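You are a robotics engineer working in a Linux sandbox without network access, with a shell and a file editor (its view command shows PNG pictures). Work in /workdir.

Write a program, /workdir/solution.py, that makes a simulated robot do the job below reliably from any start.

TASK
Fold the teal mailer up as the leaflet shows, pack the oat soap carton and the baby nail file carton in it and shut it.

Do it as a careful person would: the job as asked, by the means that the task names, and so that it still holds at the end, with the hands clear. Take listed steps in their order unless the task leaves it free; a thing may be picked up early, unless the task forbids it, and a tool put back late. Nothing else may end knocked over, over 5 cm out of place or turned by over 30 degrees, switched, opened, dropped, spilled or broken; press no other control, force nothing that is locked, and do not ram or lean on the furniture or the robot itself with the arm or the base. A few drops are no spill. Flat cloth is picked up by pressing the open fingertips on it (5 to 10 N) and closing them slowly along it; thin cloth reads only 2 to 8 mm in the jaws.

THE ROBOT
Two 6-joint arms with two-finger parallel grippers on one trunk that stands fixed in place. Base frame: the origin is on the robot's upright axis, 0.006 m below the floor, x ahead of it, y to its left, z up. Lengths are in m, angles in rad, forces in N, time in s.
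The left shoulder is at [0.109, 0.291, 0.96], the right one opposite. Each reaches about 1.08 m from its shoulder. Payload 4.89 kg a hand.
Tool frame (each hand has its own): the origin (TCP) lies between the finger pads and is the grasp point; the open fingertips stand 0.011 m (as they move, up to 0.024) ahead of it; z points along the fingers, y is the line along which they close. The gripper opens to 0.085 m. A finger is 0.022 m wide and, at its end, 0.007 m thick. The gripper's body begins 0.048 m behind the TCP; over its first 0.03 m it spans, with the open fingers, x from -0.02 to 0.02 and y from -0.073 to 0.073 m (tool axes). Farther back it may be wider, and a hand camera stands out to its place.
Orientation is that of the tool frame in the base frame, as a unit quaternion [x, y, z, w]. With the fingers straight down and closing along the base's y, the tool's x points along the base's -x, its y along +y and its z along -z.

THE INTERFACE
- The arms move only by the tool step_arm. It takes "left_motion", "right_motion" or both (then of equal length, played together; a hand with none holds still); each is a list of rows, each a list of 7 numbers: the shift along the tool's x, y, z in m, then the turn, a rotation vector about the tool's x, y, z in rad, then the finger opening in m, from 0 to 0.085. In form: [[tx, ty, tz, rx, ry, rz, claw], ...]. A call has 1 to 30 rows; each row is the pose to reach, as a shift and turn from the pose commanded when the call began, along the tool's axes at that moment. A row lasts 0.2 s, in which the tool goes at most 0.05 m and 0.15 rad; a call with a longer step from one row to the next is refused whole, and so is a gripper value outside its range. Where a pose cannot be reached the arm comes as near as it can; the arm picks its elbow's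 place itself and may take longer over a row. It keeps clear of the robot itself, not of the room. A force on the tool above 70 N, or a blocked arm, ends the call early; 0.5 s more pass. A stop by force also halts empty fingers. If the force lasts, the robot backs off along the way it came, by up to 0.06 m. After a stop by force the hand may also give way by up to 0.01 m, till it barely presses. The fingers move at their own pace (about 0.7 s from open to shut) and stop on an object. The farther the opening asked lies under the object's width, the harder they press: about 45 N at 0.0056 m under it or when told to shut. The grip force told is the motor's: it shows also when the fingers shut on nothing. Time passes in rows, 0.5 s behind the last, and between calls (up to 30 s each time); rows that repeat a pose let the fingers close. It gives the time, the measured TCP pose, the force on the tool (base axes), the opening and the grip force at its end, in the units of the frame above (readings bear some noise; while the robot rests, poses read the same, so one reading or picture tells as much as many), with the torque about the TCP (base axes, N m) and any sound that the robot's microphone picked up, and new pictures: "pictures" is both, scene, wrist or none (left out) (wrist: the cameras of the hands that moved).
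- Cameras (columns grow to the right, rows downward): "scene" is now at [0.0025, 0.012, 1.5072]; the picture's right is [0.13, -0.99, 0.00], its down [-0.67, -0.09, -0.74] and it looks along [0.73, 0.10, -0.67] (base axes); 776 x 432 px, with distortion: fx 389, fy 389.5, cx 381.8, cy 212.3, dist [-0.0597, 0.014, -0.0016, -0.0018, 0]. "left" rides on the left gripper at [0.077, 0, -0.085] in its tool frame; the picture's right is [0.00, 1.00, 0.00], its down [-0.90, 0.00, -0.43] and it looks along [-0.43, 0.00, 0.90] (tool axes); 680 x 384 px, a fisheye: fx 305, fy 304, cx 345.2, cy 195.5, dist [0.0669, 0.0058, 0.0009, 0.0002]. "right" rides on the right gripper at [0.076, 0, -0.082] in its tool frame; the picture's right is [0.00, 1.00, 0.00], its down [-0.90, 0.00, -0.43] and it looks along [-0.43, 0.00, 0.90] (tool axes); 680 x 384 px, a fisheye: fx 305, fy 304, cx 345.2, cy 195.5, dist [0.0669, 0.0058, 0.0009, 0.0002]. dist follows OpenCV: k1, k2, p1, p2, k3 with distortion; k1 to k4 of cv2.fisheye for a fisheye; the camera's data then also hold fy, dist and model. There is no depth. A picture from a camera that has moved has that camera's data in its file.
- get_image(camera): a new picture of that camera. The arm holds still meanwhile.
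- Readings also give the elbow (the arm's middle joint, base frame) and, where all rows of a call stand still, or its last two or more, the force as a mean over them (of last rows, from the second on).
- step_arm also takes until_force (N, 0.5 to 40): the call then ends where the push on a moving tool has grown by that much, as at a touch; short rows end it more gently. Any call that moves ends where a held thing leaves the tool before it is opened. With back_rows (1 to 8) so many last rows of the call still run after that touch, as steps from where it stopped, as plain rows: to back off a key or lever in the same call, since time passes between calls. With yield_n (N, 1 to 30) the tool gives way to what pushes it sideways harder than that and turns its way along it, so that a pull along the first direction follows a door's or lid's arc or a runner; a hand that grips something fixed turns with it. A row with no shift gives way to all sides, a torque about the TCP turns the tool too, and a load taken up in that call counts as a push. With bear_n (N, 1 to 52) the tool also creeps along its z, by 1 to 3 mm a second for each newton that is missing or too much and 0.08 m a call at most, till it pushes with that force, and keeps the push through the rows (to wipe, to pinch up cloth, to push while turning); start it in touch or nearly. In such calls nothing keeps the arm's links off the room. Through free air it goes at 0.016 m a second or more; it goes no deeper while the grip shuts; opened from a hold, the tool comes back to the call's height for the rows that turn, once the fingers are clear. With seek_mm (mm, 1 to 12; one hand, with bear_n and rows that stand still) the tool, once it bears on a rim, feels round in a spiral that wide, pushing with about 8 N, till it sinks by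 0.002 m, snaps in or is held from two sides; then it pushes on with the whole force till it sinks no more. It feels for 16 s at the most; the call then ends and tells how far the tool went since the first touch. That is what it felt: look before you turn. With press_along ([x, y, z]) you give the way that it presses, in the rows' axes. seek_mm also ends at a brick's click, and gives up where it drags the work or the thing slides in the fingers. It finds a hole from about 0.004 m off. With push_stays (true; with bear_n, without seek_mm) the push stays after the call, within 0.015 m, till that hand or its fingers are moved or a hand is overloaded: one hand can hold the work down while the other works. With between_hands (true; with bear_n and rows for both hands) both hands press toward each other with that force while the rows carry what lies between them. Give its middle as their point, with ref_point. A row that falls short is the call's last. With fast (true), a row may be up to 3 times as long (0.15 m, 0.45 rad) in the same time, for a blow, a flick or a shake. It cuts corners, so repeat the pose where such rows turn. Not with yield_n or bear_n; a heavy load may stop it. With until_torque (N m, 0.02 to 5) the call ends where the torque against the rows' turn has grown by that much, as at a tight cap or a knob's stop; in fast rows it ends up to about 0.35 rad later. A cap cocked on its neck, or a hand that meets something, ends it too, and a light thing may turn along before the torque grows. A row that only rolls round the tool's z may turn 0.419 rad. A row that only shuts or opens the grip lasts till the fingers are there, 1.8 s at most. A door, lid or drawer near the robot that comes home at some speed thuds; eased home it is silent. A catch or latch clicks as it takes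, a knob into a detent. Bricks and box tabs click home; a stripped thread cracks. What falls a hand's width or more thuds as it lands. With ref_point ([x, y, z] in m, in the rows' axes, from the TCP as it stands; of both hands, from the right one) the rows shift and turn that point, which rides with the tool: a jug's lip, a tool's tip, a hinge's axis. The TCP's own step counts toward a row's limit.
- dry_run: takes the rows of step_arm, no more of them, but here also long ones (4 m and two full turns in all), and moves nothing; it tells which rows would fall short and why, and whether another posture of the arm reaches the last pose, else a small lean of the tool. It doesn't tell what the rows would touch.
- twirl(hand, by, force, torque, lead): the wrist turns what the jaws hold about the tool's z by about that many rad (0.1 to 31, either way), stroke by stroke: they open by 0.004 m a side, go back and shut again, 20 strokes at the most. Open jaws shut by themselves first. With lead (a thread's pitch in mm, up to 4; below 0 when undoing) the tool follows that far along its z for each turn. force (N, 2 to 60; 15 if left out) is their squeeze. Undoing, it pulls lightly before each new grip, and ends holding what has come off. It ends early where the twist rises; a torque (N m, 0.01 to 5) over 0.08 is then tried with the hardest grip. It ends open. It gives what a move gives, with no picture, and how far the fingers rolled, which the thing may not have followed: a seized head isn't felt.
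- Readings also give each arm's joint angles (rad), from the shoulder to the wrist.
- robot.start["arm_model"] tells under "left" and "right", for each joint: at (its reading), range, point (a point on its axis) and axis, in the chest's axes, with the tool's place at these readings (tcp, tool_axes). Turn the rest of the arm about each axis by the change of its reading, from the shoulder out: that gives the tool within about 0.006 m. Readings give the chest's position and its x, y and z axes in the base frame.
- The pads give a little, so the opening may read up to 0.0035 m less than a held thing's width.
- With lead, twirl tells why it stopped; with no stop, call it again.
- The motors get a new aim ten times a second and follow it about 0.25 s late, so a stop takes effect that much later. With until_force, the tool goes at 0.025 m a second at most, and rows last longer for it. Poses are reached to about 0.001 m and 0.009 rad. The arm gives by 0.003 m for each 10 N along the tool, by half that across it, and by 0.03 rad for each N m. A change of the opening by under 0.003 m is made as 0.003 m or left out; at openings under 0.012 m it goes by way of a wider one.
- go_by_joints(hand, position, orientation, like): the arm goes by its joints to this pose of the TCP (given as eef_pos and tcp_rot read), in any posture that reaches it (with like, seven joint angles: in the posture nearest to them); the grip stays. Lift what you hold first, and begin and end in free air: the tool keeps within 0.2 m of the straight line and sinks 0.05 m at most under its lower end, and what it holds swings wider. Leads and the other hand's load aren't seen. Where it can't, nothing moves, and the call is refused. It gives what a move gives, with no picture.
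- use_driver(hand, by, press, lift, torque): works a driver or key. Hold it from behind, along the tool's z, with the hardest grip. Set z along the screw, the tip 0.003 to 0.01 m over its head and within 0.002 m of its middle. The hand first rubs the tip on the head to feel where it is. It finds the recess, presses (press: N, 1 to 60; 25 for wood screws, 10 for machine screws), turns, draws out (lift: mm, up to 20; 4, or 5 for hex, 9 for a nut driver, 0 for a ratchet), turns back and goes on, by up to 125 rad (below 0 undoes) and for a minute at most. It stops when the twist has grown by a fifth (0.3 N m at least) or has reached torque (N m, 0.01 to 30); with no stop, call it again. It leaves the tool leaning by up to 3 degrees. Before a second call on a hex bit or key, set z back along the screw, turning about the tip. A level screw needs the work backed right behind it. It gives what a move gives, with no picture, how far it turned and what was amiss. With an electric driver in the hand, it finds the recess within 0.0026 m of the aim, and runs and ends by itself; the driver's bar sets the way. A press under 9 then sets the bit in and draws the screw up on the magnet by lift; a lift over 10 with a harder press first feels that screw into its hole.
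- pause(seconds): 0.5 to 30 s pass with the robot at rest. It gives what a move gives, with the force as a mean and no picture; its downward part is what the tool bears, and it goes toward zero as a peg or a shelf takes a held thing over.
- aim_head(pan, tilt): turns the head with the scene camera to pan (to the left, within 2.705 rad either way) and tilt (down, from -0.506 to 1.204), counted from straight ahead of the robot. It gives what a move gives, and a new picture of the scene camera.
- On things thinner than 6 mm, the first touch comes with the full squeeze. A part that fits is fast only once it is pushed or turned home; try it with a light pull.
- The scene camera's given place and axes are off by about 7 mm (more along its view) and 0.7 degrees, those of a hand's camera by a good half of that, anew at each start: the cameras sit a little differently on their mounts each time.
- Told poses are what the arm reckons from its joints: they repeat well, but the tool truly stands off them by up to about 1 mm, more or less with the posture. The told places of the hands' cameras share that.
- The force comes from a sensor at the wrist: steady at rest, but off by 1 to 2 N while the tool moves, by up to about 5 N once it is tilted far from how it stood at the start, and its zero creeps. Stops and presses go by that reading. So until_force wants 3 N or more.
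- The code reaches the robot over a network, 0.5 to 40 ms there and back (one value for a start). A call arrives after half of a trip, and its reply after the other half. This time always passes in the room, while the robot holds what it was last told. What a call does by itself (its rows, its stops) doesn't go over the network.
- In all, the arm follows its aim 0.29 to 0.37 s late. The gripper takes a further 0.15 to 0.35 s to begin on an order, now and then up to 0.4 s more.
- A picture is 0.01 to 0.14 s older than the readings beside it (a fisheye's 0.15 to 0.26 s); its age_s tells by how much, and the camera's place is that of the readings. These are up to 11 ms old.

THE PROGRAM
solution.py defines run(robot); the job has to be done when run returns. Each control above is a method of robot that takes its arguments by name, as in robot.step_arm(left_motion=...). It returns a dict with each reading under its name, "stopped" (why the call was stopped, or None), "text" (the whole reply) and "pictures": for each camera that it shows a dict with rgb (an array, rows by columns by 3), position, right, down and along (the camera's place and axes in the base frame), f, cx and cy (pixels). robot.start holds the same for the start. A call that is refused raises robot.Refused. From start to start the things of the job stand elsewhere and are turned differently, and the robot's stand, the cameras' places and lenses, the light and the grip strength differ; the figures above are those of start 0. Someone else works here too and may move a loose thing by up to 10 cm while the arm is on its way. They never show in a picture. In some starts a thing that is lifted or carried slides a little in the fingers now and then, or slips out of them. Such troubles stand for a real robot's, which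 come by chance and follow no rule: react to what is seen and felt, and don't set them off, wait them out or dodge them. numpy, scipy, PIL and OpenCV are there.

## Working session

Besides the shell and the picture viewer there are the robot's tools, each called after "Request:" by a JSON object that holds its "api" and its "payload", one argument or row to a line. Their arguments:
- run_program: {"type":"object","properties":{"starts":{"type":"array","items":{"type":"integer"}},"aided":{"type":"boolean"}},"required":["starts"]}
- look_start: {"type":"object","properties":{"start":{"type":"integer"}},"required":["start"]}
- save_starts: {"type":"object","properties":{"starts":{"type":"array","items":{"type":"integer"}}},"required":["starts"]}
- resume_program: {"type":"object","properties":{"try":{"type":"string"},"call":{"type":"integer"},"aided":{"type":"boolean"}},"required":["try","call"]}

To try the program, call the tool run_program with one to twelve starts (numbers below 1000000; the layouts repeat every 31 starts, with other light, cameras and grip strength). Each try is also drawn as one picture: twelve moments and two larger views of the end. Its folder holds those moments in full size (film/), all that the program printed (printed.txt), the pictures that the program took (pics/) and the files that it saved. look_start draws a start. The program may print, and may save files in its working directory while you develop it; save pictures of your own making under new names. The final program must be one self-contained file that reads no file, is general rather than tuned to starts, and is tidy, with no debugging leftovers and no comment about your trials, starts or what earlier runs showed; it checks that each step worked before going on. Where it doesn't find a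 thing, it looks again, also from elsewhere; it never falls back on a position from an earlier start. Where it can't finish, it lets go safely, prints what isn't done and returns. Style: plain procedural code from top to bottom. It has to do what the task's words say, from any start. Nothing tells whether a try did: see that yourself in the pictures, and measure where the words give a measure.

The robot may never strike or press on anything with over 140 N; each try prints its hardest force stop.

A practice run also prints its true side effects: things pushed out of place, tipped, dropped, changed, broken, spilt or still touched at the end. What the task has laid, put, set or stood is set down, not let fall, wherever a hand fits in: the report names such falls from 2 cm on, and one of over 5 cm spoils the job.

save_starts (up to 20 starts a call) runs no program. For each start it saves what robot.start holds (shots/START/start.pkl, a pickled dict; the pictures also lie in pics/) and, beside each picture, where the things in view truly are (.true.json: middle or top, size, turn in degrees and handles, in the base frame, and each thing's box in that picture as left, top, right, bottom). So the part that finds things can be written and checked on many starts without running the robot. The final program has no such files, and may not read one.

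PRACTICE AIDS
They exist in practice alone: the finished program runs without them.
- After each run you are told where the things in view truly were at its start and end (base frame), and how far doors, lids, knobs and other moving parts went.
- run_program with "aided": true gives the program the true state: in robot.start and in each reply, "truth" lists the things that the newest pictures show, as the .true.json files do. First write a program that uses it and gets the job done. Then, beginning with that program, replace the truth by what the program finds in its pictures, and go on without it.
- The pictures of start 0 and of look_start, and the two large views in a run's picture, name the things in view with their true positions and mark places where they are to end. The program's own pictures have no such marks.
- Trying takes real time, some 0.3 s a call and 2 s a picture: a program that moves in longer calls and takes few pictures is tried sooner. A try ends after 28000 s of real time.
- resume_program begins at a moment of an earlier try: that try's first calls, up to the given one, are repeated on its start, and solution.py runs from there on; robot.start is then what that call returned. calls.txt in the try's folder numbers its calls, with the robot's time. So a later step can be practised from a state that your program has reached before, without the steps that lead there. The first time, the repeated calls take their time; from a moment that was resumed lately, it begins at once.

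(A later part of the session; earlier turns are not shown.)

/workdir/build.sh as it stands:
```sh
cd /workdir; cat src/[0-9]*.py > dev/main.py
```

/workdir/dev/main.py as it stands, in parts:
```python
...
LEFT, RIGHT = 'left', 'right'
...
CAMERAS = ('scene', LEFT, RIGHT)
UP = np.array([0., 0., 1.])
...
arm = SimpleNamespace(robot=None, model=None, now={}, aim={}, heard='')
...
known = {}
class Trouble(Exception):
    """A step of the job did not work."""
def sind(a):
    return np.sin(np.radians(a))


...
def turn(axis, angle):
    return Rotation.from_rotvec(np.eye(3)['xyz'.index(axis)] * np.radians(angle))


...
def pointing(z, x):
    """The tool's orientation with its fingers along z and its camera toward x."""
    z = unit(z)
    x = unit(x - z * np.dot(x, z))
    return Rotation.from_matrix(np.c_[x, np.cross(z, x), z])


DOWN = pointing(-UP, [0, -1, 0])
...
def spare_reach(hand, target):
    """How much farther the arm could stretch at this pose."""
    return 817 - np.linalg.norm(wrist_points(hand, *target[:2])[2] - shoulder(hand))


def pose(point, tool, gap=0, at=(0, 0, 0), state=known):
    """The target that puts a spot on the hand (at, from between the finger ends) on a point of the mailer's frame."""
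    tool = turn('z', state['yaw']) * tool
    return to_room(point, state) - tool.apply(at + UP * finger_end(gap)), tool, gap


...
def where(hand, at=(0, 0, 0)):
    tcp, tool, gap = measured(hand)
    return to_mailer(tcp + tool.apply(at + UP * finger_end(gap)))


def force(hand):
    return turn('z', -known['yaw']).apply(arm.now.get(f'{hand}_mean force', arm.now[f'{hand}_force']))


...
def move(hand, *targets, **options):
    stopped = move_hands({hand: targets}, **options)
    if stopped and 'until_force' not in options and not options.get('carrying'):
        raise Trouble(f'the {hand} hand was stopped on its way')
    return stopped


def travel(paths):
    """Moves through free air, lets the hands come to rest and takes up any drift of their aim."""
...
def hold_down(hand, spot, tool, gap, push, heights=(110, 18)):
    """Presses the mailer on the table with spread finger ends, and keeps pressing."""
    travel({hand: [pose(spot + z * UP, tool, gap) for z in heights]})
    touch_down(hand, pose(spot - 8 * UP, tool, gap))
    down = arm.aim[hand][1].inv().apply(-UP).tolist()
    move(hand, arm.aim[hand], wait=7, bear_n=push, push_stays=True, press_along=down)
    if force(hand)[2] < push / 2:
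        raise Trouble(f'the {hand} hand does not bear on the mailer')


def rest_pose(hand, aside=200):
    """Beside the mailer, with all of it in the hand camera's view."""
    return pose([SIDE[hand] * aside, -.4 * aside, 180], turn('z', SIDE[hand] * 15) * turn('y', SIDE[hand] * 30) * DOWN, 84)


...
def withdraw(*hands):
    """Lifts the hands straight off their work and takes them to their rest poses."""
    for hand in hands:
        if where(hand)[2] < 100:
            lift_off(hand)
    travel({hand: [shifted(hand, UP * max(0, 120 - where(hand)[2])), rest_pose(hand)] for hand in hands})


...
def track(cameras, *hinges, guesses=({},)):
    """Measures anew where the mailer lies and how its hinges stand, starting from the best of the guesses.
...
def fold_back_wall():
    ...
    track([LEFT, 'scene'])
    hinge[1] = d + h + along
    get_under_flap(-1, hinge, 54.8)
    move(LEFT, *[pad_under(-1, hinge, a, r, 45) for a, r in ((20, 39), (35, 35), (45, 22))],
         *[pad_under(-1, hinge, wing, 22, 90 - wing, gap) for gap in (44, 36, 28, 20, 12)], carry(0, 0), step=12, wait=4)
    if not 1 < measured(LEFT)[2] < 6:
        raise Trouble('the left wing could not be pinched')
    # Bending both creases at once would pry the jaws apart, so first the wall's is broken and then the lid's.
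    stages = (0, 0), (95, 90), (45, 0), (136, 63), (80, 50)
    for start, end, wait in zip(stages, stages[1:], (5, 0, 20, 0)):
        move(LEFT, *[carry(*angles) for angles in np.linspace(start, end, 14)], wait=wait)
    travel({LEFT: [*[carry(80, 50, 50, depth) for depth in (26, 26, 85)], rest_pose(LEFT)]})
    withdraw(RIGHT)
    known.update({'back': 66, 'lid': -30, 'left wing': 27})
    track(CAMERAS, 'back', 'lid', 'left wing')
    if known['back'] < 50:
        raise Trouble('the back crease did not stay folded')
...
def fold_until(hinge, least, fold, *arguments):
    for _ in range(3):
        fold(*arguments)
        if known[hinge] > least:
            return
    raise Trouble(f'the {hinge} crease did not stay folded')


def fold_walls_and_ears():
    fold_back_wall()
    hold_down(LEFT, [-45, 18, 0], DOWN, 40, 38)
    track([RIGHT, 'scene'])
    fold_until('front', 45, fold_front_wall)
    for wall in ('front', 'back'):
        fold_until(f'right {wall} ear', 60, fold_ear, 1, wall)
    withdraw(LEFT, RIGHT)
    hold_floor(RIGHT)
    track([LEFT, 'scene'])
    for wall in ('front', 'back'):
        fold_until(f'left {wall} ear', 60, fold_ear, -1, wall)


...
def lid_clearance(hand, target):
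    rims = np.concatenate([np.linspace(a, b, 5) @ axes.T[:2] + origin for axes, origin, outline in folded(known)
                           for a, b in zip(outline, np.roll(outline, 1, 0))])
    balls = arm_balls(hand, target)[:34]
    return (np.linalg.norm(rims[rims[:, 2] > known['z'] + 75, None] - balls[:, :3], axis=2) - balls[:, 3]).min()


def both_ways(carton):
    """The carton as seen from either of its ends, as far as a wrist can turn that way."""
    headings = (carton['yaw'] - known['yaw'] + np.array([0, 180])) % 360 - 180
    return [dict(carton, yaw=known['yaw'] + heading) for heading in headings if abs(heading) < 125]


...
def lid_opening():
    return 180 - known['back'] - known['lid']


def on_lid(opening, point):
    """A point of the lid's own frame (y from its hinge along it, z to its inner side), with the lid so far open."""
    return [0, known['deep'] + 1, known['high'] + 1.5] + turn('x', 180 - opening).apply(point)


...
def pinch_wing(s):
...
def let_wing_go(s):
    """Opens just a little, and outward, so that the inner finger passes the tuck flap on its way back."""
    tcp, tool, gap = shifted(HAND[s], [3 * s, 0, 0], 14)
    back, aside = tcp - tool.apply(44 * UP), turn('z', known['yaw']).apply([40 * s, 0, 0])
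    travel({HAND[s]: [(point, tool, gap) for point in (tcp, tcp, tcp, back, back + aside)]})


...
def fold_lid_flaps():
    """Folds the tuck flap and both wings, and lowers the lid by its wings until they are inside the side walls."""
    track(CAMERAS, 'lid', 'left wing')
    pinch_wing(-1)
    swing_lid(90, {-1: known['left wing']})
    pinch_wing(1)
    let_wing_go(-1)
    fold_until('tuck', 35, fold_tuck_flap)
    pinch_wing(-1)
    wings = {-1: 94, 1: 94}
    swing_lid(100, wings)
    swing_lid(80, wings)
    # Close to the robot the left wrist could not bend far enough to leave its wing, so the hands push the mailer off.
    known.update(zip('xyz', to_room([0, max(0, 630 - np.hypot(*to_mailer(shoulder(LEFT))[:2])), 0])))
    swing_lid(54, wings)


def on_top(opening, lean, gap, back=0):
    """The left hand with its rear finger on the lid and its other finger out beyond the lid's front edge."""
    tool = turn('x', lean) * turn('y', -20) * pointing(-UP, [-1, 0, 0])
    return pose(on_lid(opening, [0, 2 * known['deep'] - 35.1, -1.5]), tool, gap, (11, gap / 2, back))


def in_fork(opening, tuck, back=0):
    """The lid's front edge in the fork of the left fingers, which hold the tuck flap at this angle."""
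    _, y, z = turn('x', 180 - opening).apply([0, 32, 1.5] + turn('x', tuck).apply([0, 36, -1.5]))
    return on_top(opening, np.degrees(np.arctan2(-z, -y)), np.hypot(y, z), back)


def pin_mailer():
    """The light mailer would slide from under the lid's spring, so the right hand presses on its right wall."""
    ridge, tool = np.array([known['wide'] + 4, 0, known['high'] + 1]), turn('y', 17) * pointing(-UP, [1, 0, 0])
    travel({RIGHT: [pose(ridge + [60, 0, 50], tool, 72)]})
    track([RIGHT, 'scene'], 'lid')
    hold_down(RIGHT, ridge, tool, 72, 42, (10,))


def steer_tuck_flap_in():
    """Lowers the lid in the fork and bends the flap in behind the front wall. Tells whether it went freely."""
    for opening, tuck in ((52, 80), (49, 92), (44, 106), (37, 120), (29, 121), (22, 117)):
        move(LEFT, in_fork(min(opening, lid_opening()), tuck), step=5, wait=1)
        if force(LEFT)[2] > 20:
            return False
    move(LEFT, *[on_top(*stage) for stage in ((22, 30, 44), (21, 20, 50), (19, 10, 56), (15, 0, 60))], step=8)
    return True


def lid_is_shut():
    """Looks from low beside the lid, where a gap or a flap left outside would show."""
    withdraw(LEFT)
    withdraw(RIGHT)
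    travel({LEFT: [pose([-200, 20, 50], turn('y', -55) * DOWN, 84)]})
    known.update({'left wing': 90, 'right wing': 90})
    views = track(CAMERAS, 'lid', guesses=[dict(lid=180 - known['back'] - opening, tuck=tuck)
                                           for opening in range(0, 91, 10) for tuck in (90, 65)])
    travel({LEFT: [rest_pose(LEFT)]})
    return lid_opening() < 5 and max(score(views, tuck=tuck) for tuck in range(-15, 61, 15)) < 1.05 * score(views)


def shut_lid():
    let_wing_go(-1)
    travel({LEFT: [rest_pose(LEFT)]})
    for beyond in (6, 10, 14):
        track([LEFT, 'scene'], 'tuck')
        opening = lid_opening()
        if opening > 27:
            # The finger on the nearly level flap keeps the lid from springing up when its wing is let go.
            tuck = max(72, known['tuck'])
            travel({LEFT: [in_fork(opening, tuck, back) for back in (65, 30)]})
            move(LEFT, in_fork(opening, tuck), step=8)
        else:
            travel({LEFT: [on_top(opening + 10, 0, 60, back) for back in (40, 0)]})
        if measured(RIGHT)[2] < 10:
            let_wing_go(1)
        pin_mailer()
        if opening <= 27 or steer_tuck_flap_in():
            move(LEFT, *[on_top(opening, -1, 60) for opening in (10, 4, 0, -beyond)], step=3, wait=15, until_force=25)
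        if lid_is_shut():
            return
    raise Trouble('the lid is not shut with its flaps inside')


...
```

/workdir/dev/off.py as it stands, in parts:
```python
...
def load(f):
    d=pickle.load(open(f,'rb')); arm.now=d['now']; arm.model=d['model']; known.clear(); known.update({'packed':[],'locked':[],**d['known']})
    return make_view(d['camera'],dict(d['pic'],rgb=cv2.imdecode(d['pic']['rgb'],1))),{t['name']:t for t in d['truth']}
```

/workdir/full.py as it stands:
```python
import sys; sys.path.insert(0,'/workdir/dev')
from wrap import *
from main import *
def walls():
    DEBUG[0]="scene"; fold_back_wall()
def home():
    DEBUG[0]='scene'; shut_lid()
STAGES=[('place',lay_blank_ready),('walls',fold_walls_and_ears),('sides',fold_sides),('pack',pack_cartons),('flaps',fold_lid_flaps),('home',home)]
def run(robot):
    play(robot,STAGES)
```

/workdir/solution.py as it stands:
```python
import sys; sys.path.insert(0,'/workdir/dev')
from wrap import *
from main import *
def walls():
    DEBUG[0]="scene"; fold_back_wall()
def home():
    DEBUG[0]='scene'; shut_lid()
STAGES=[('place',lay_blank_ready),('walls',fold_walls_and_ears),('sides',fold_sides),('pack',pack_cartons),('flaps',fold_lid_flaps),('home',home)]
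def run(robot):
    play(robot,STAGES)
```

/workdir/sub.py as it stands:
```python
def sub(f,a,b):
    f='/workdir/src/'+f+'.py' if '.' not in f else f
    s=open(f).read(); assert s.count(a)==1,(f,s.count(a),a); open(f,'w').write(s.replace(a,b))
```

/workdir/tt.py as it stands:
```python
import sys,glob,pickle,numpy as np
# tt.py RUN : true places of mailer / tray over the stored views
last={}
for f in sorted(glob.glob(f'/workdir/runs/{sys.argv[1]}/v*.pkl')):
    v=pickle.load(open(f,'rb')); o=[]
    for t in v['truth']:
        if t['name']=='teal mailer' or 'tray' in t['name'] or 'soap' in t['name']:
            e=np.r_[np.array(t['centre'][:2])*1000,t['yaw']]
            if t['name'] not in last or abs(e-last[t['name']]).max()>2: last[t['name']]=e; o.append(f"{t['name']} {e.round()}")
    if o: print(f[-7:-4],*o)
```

```bash
cd /workdir && cat > t9.py <<'E'
import pickle,glob,re,sys,numpy as np
# holds: (gap, Fz) at first and last picture of each press, and the sinking in between
for d in sorted(glob.glob(f'runs/{sys.argv[1]}*/')):
    fs=sorted(glob.glob(d+'v*.pkl'))
    if len(fs)<40: continue
    V=[pickle.load(open(f,'rb'))['now'] for f in fs]; out=[]
    for h in ('left','right'):
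        run=[]
        for i,v in enumerate(V+[None]):
            p=v and np.array(v[h+'_eef_pos'])*1000
            if run and (v is None or np.linalg.norm((p-run[-1][1])[:2])>8 or v[h+'_force'][2]<9):
                a,b=run[0],run[-1]
                if a[3]>20: out.append((a[0],f"{h[0]}{a[2]:.0f}>{b[2]:.0f}/{b[3]:.0f}N{b[1][2]-a[1][2]:+.0f}"))
                run=[]
            if v and v[h+'_force'][2]>=9: run.append((i,p,v[h+'_finger_gap']*1000,v[h+'_force'][2]))
    print(d.split('/')[1],*[o for _,o in sorted(out)])
E
python3 t9.py '0[5-7][0368]' | tail -38
```

```text
053_start27 r62>62/45N+0 l42>41/38N+0 r31>32/38N-0 l28>30/37N-0
053_start28 r62>62/45N+0 l41>41/38N-0 r31>31/36N+0 l31>31/37N+0
053_start5 r62>62/44N-0 l40>40/40N+0 r32>31/38N+0 l31>31/39N-0
056_start11 r62>62/44N-0 l41>41/37N-0 r31>31/39N+0 l31>30/38N+0
056_start12 r66>66/46N-0 l43>43/37N+0 r32>32/38N+0 l32>32/38N+0
056_start14 r65>65/45N-0 l42>42/38N-0 r32>32/38N+0 l32>31/36N+0
056_start28 r62>62/45N+0 l41>41/37N+0 r31>31/39N+0 l30>30/38N+0
056_start3 r64>64/45N-0 l42>42/38N+0 r32>32/36N-0 l31>32/36N+0
056_start31 r63>63/45N-0 l42>42/37N+0 r32>32/38N+0 l31>31/38N+0
056_start4 r61>62/45N-0 l40>40/36N+0 r31>30/39N+0 l28>28/37N+0
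056_start6 r63>63/45N+0 l40>67/13N-27 r32>31/38N+0 l32>31/37N+0
056_start7 r63>63/45N-0 l42>42/38N+0 r31>31/38N+0 l32>31/37N+0
056_start8 r62>62/45N-0 l42>41/37N+0 r31>31/37N+0 l31>31/37N+0
056_start9 r62>62/46N-0 l40>40/38N+0 r30>30/36N+0 l30>30/37N-0
058_start15 r63>62/46N+0 r62>62/45N+0 l41>41/37N+0 r31>30/36N+0 l31>31/38N-0
058_start17 r62>62/45N+0 r63>63/44N+0 l41>41/36N+0 r32>32/38N-0
058_start19 r62>62/44N+0 r63>63/45N+0 l41>41/37N-0 r32>32/38N+0 l30>32/39N-0
058_start2 r61>61/45N+0 r61>61/45N+0 l41>41/37N-0 r31>31/38N+0 l31>30/36N+0 r73>73/33N+0
058_start20 r63>64/46N-0 r64>64/45N+0 l35>42/38N-2 r32>32/37N+0 l32>32/39N-0
058_start21 r62>62/44N-0 r62>62/44N+0 l41>42/39N-1 r31>31/38N-0 l31>31/38N+0
058_start3 r66>64/44N+1 r65>65/44N+0 l43>43/37N+0 r31>32/37N-0 l32>32/38N-0
058_start31 r64>64/45N-0 r64>64/46N+0 l42>42/37N-0 r32>31/38N-0 l32>31/39N-0
058_start4 r66>62/43N+1 r62>62/45N+0 l39>38/39N+0 r31>30/38N+0 l28>31/39N-0
058_start9 r62>62/45N+0 r62>62/47N+0 l40>40/37N+0 r29>29/37N+0 l31>31/37N-0
063_start23 r62>62/44N-0 r62>62/46N+0 l41>41/38N-0 r30>31/37N-0 l31>31/38N+0
063_start26 r63>62/43N+0 r62>62/46N+0 l41>41/37N+0 r32>31/38N+0 l31>32/38N+0
063_start29 r62>63/44N+0 r62>62/45N+0 l41>41/36N+0 r32>31/36N-0 l31>31/37N+0
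063_start54 r65>65/43N-0 r65>65/45N+0 l42>42/37N+0 r32>32/36N-1
070_start101 r63>63/46N+0 r63>63/45N+0 l41>41/38N-0 r29>29/38N+0 l31>31/38N+0
070_start103 r65>65/44N+0 r66>66/44N+0 l43>43/38N-0 r32>32/38N+0 l32>32/37N-0
070_start106 r64>64/44N+0 r63>63/45N+0 l42>42/38N-0 r31>31/39N+0 l32>32/37N-0
070_start111 r62>62/45N+0 r63>63/44N+0 l42>42/38N+0 r29>28/38N+0 l32>32/38N-0
070_start120 r62>62/46N+0 r62>62/45N+0 l40>40/38N+0 r30>30/36N-0 l28>28/38N-0
070_start121 r64>65/45N-0 r65>65/44N+0 l42>42/37N-0 r32>31/37N+0 l32>32/39N-0
070_start122 r65>65/44N-0 r65>65/44N+0 l43>44/38N-0 r32>32/37N+0 l32>32/38N-0
070_start123 r64>60/44N+1 r61>61/44N+0 l41>41/38N-0 r31>30/39N-0 l30>30/37N-0
070_start124 r62>62/44N+0 r62>62/45N+0 l43>67/12N-26 r31>31/38N+0 l31>32/37N-0
070_start129 r64>64/45N-0 r64>64/46N+0 l43>43/36N+0 r32>32/37N+0 l32>32/38N-0
```

```bash
cd /workdir
cat dev/off.py; cat > a.py <<'E'
from lay import *
n,k,arm.aim,arm.model,st=pickle.load(open('runs/070_start124/s229.pkl','rb')); known.clear(); known.update(k); arm.now=st
for cx in (978,1005,1030,1060):
  carton=dict(x=cx,y=9,z=known['z']+3,yaw=-159,wide=47,long=75,high=21)
  def stroke(turned, lean, roll):
        return [pose([np.sign(roll) * (drawn - carton['wide'] / 2 - 14), 8 * sind(lean), carton['high'] + z],
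                     turn('y', roll) * turn('x', lean) * DOWN, state=turned)
                for drawn, z in ((50, 70), (-8, 12), (-11, -10), (min(105, 3.5 * abs(roll)), -5))]
  print(cx)
  for hand in (RIGHT,LEFT):
    for t in both_ways(carton):
      for lean in (0,20):
        print(' ',hand,round(t['yaw']-known['yaw']),lean,[(r,int(min(spare_reach(hand,p) for p in stroke(t,lean,r))),int(min(lid_clearance(hand,p) for p in stroke(t,lean,r)))) for r in (-66,-56,-46,-30,30,46,56,66) if min(spare_reach(hand,p) for p in stroke(t,lean,r))>-40])
E
python3 a.py
```

```text
import sys,json,pickle,os,time; sys.path.insert(0,'/workdir/dev')
import numpy as np, cv2, main as m
from main import *
np.set_printoptions(precision=1,suppress=True,linewidth=200)
ALL=sorted(map(int,os.listdir('/workdir/shots')))
def shot(s):
    st=pickle.load(open(f'/workdir/shots/{s}/start.pkl','rb')); T={}
    for c in ('scene','left','right'): T.update({t['name']:t for t in json.load(open(f'/workdir/shots/{s}/pics/000_{c}.true.json'))['things']})
    arm.now=st; arm.model=st['arm_model']; known.clear(); known.update(dict.fromkeys(HINGES,0.),wide=93.3,deep=56.5,high=63.,packed=[],locked=[])
    return st,T
def truth(T):
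    t=T['teal mailer']; return dict(x=t['centre'][0]*1000,y=t['centre'][1]*1000,z=(t['centre'][2]+sum(t['foot_top_z']))*1000/3-1.5,yaw=t['yaw'])
def tile(tiles,n,f='/workdir/a.png'):
    tiles=list(tiles)
    while len(tiles)%n: tiles.append(tiles[0]*0)
    cv2.imwrite(f,np.vstack([np.hstack(tiles[i:i+n]) for i in range(0,len(tiles),n)])[:,:,::-1])
import glob
def load(f):
    d=pickle.load(open(f,'rb')); arm.now=d['now']; arm.model=d['model']; known.clear(); known.update({'packed':[],'locked':[],**d['known']})
    return make_view(d['camera'],dict(d['pic'],rgb=cv2.imdecode(d['pic']['rgb'],1))),{t['name']:t for t in d['truth']}
978
  right 101 0 [(-66, 26, 86), (-56, 28, 84), (-46, 19, 83), (-30, -17, 90)]
  right 101 20 [(-66, 16, 119), (-56, 20, 118), (-46, 13, 118), (-30, -20, 121)]
  right -79 0 [(30, -17, 28), (46, 19, 13), (56, 28, 14), (66, 26, 16)]
  right -79 20 [(30, -35, -10), (46, -3, -16), (56, 2, -18), (66, -1, -18)]
  left 101 0 [(-66, -18, -9), (-56, -7, -30), (-46, -8, -25), (-30, -31, -10)]
  left 101 20 []
  left -79 0 [(30, -31, -10), (46, -8, -25), (56, -7, -30), (66, -18, -9)]
  left -79 20 [(30, 16, -30), (46, 34, -24), (56, 34, -22), (66, 24, -18)]
1005
  right 101 0 [(-66, 2, 93), (-56, 4, 93), (-46, -4, 92)]
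  right 101 20 [(-66, -8, 125), (-56, -4, 125), (-46, -11, 127)]
  right -79 0 [(46, -4, 32), (56, 4, 26), (66, 2, 24)]
  right -79 20 [(46, -27, -5), (56, -20, -15), (66, -24, -18)]
  left 101 0 [(-56, -31, -46), (-46, -32, -47)]
  left 101 20 []
  left -79 0 [(46, -32, -47), (56, -31, -46)]
  left -79 20 [(30, -8, -50), (46, 9, -44), (56, 10, -45), (66, 0, -25)]
1030
  right 101 0 [(-66, -20, 97), (-56, -18, 93), (-46, -27, 92)]
  right 101 20 [(-66, -31, 135), (-56, -27, 136), (-46, -35, 138)]
  right -79 0 [(46, -27, 31), (56, -18, 30), (66, -20, 25)]
  right -79 20 []
  left 101 0 []
  left 101 20 []
  left -79 0 []
  left -79 20 [(30, -31, -57), (46, -12, -60), (56, -12, -62), (66, -21, -34)]
1060
  right 101 0 []
  right 101 20 []
  right -79 0 []
  right -79 20 []
  left 101 0 []
  left 101 20 []
  left -79 0 []
  left -79 20 [(56, -39, -62)]
```

```bash
cd /workdir && for r in 101 129; do grep -E 'fold_back_wall' runs/070_start$r/log.txt | cut -c1-230 | head -5; done; grep -B8 -A3 'STOP' runs/070_start111/log.txt | grep -B8 -A3 -E 'seat_side.*STOP' | cut -c1-200 | head -30; sed -n 1,200p src/30_fit.py | grep -nE '^def |"""'
```

```text
50 fold_back_wall:879 l[-92.3 170.9 17.5] F[3.4 -0. 0.7] g3.3/55.9 M[0.1 -1.2 0.8 -0.2 0. ] lw=52
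51 fold_back_wall:886 l[-93.5 42.1 119.4] F[2.5 6.6 8.1] g3.3/56.0 left hand out of reach, : row 14 (row 14: joint 4 at its end (1 is at the shoulder); short by 0.009 m and 0.07 rad) M[-1.1 -2. 0.8 0.8 0. ] back=89
52 fold_back_wall:886 l[-93.6 42.1 119.4] F[2.4 6.8 7.9] g3.3/56.4 left hand out of reach, : row 1 (row 1: joint 4 at its end (1 is at the shoulder); short by 0.009 m and 0.052 rad) 
53 fold_back_wall:886 l[-93.6 42. 119.5] F[3. 6. 9.1] g3.3/56.0 left hand out of reach, : row 1 (row 1: joint 4 at its end (1 is at the shoulder); short by 0.009 m and 0.052 rad) 
54 fold_back_wall:886 l[-93.7 41.1 119.5] F[3.5 6.5 9. ] g3.3/56.7 left hand out of reach, : row 1 (row 1: joint 4 at its end (1 is at the shoulder); short by 0.009 m and 0.052 rad) 
52 fold_back_wall:879 l[-94.1 171.6 19.2] F[6.4 -1.6 2.7] g2.9/30.4 M[0.8 -0.1 0.4 -0.3 0. ] lw=52
53 fold_back_wall:886 l[-95.9 51.5 118.7] F[0.4 0.5 -3.3] g2.9/30.5 left hand out of reach, : row 13 (row 13: joint 4 at its end (1 is at the shoulder); short by 0.003 m and 0.017 rad) M[-0.2 0.2 0.4 0.7 0. ] back=83
54 fold_back_wall:886 l[-95.9 51.4 118.7] F[0.4 0.4 -3.8] g2.9/30.6 left hand out of reach, : row 1 (row 1: joint 4 at its end (1 is at the shoulder); short by 0.019 m and 0.122 rad) 
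55 fold_back_wall:886 l[-96. 51.1 118.7] F[0.6 0.4 -3.3] g2.9/30.6 left hand out of reach, : row 1 (row 1: joint 4 at its end (1 is at the shoulder); short by 0.018 m and 0.122 rad) 
56 fold_back_wall:886 l[-96.3 50. 118.9] F[1.1 0.4 -6.9] g3.2/30.2 left hand out of reach, : row 1 (row 1: joint 4 at its end (1 is at the shoulder); short by 0.018 m and 0.122 rad) 
3:def agreement(views, state):
4:    """How many rays show teal where this state has the mailer, and how many should but don't."""
17:def score(views, **changes):
21:def covers(views, slack=.12):
26:def climb(merit, state, steps, halvings, least_gain=0):
27:    """Steps the named measures of the state, in ever smaller steps, for as long as its merit grows."""
42:def search(views, steps, halvings=3):
46:def on_panels(panels, owners, spots):
51:def edge_matches(view, panels, span):
52:    """Pairs spots on the rims of the teal faces with the place, within span pixels, where the teal ends."""
83:def refine(views, spreads, spans=(14, 9, 5, 3, 3)):
84:    """Fits the named measures, each known to about its spread, to the edges. Gives the share of edges that fit."""
106:def find_blank(view):
107:    """Fits the flat blank to the teal patches, largest first; a patch's size gives a first height of the table."""
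127:def top_view(view, x, y, z):
128:    """The picture's colours, as logarithms, at these places on a level plane; NaN where they can't be seen."""
136:def find_table_edge(view):
137:    """The near edge of the table's top as (a point on it, the way into the table), or None."""
158:def find_tray(view, edge):
159:    """The corners of the white tray, an oblong that is bluer than the wood all round it, or None."""
```

```bash
cd /workdir && cat > a.py <<'E'
from sub import sub
sub('60_fold',"stages = (0, 0), (95, 90), (45, 0)","stages = (0, 0), (82, 72), (45, 0)")
sub('60_fold',"    hold_down(LEFT, [-45, 18, 0], DOWN, 40, 38)\n","    # Between the two walls the hand has to stand upright, and then only shut fingers bear the push without folding.\n    hold_down(LEFT, [-45, 18, 0], DOWN, 0, 50)\n")
sub('40_motion','"""Presses the mailer on the table with spread finger ends, and keeps pressing."""','"""Presses the mailer on the table with the finger ends, and keeps pressing."""')
sub('80_lid','''    let_wing_go(-1)
    fold_until('tuck', 35, fold_tuck_flap)
    pinch_wing(-1)
''','''    if known['tuck'] < 35:
        let_wing_go(-1)
        fold_until('tuck', 35, fold_tuck_flap)
        pinch_wing(-1)
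''')
sub('80_lid','''[known['wide'] + 4, 0, known['high'] + 1]), turn('y', 17) * pointing(-UP, [1, 0, 0])
    travel({RIGHT: [pose(ridge + [60, 0, 50], tool, 72)]})
    track([RIGHT, 'scene'], 'lid')
    hold_down(RIGHT, ridge, tool, 72, 42, (10,))
''','''[known['wide'] + 6, 0, known['high'] + 1]), turn('y', 10) * pointing(-UP, [1, 0, 0])
    travel({RIGHT: [pose(ridge + [60, 0, 50], tool)]})
    track([RIGHT, 'scene'], 'lid')
    hold_down(RIGHT, ridge, tool, 0, 50, (10,))
''')
s=open('src/80_lid.py').read()
s=s[:s.index('def shut_lid():')]+'''def open_lid_again():
    """Lifts the lid by its tuck flap and bends it well back, so that it stays open for a fresh start."""
    def under(opening, x=-50):
        point = [x, 2 * known['deep'] - 3.1, 0] + turn('x', min(45, known['tuck'])).apply([0, 28, 22])
        return pose(on_lid(opening, point), turn('y', -65) * DOWN)

    pin_mailer()
    travel({LEFT: [under(lid_opening(), x) for x in (-150, -50)]})
    move(LEFT, *[under(opening) for opening in np.linspace(lid_opening(), 150, 14)], step=20, wait=15)
    travel({LEFT: [under(130), under(110), under(110, -170), rest_pose(LEFT)]})
    withdraw(RIGHT)
    known.update({'left wing': 55, 'right wing': 55, 'tuck': 35})
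    track(CAMERAS, 'lid', 'tuck', 'left wing', 'right wing', guesses=[dict(lid=lid) for lid in range(-30, 61, 10)])


def shut_lid():
    for attempt in range(4):
        if attempt and lid_opening() > 20:
            open_lid_again()
            fold_lid_flaps()
        flap_is_in = lid_opening() <= 20
        if flap_is_in:
            travel({LEFT: [on_top(30, 0, 60, back) for back in (40, 0)]})
        else:
            take_lid_in_fork()
        pin_mailer()
        if flap_is_in or steer_tuck_flap_in():
            move(LEFT, *[on_top(opening, -1, 60) for opening in (10, 4, 0, -6 - 3 * attempt)], step=3, wait=15, until_force=25)
        if lid_is_shut():
            return
    raise Trouble('the lid is not shut with its flaps inside')


'''
s=s.replace('''def pin_mailer():''','''def take_lid_in_fork():
    """The finger on the nearly level tuck flap keeps the lid from springing up when its second wing is let go."""
    let_wing_go(-1)
    travel({LEFT: [rest_pose(LEFT)]})
    track([LEFT, 'scene'], 'tuck')
    known['tuck'] = max(72, known['tuck'])
    travel({LEFT: [in_fork(lid_opening(), known['tuck'], back) for back in (65, 30)]})
    move(LEFT, in_fork(lid_opening(), known['tuck']), step=8)
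    let_wing_go(1)


def pin_mailer():''')
s=s.replace("for tuck in (90, 65)])","for tuck in (90, 65, 40)])")
s=s.replace("        if force(LEFT)[2] > 20:\n","        if force(LEFT)[2] > 20 or where(RIGHT)[2] < known['high'] - 8:\n")
open('src/80_lid.py','w').write(s)
E
python3 a.py && sh build.sh && python3 -m pyflakes dev/main.py 2>/dev/null; cp full.py solution.py; python3 -c "
import sys; sys.path.insert(0,'dev'); import main"
```

```text
(no output)
```

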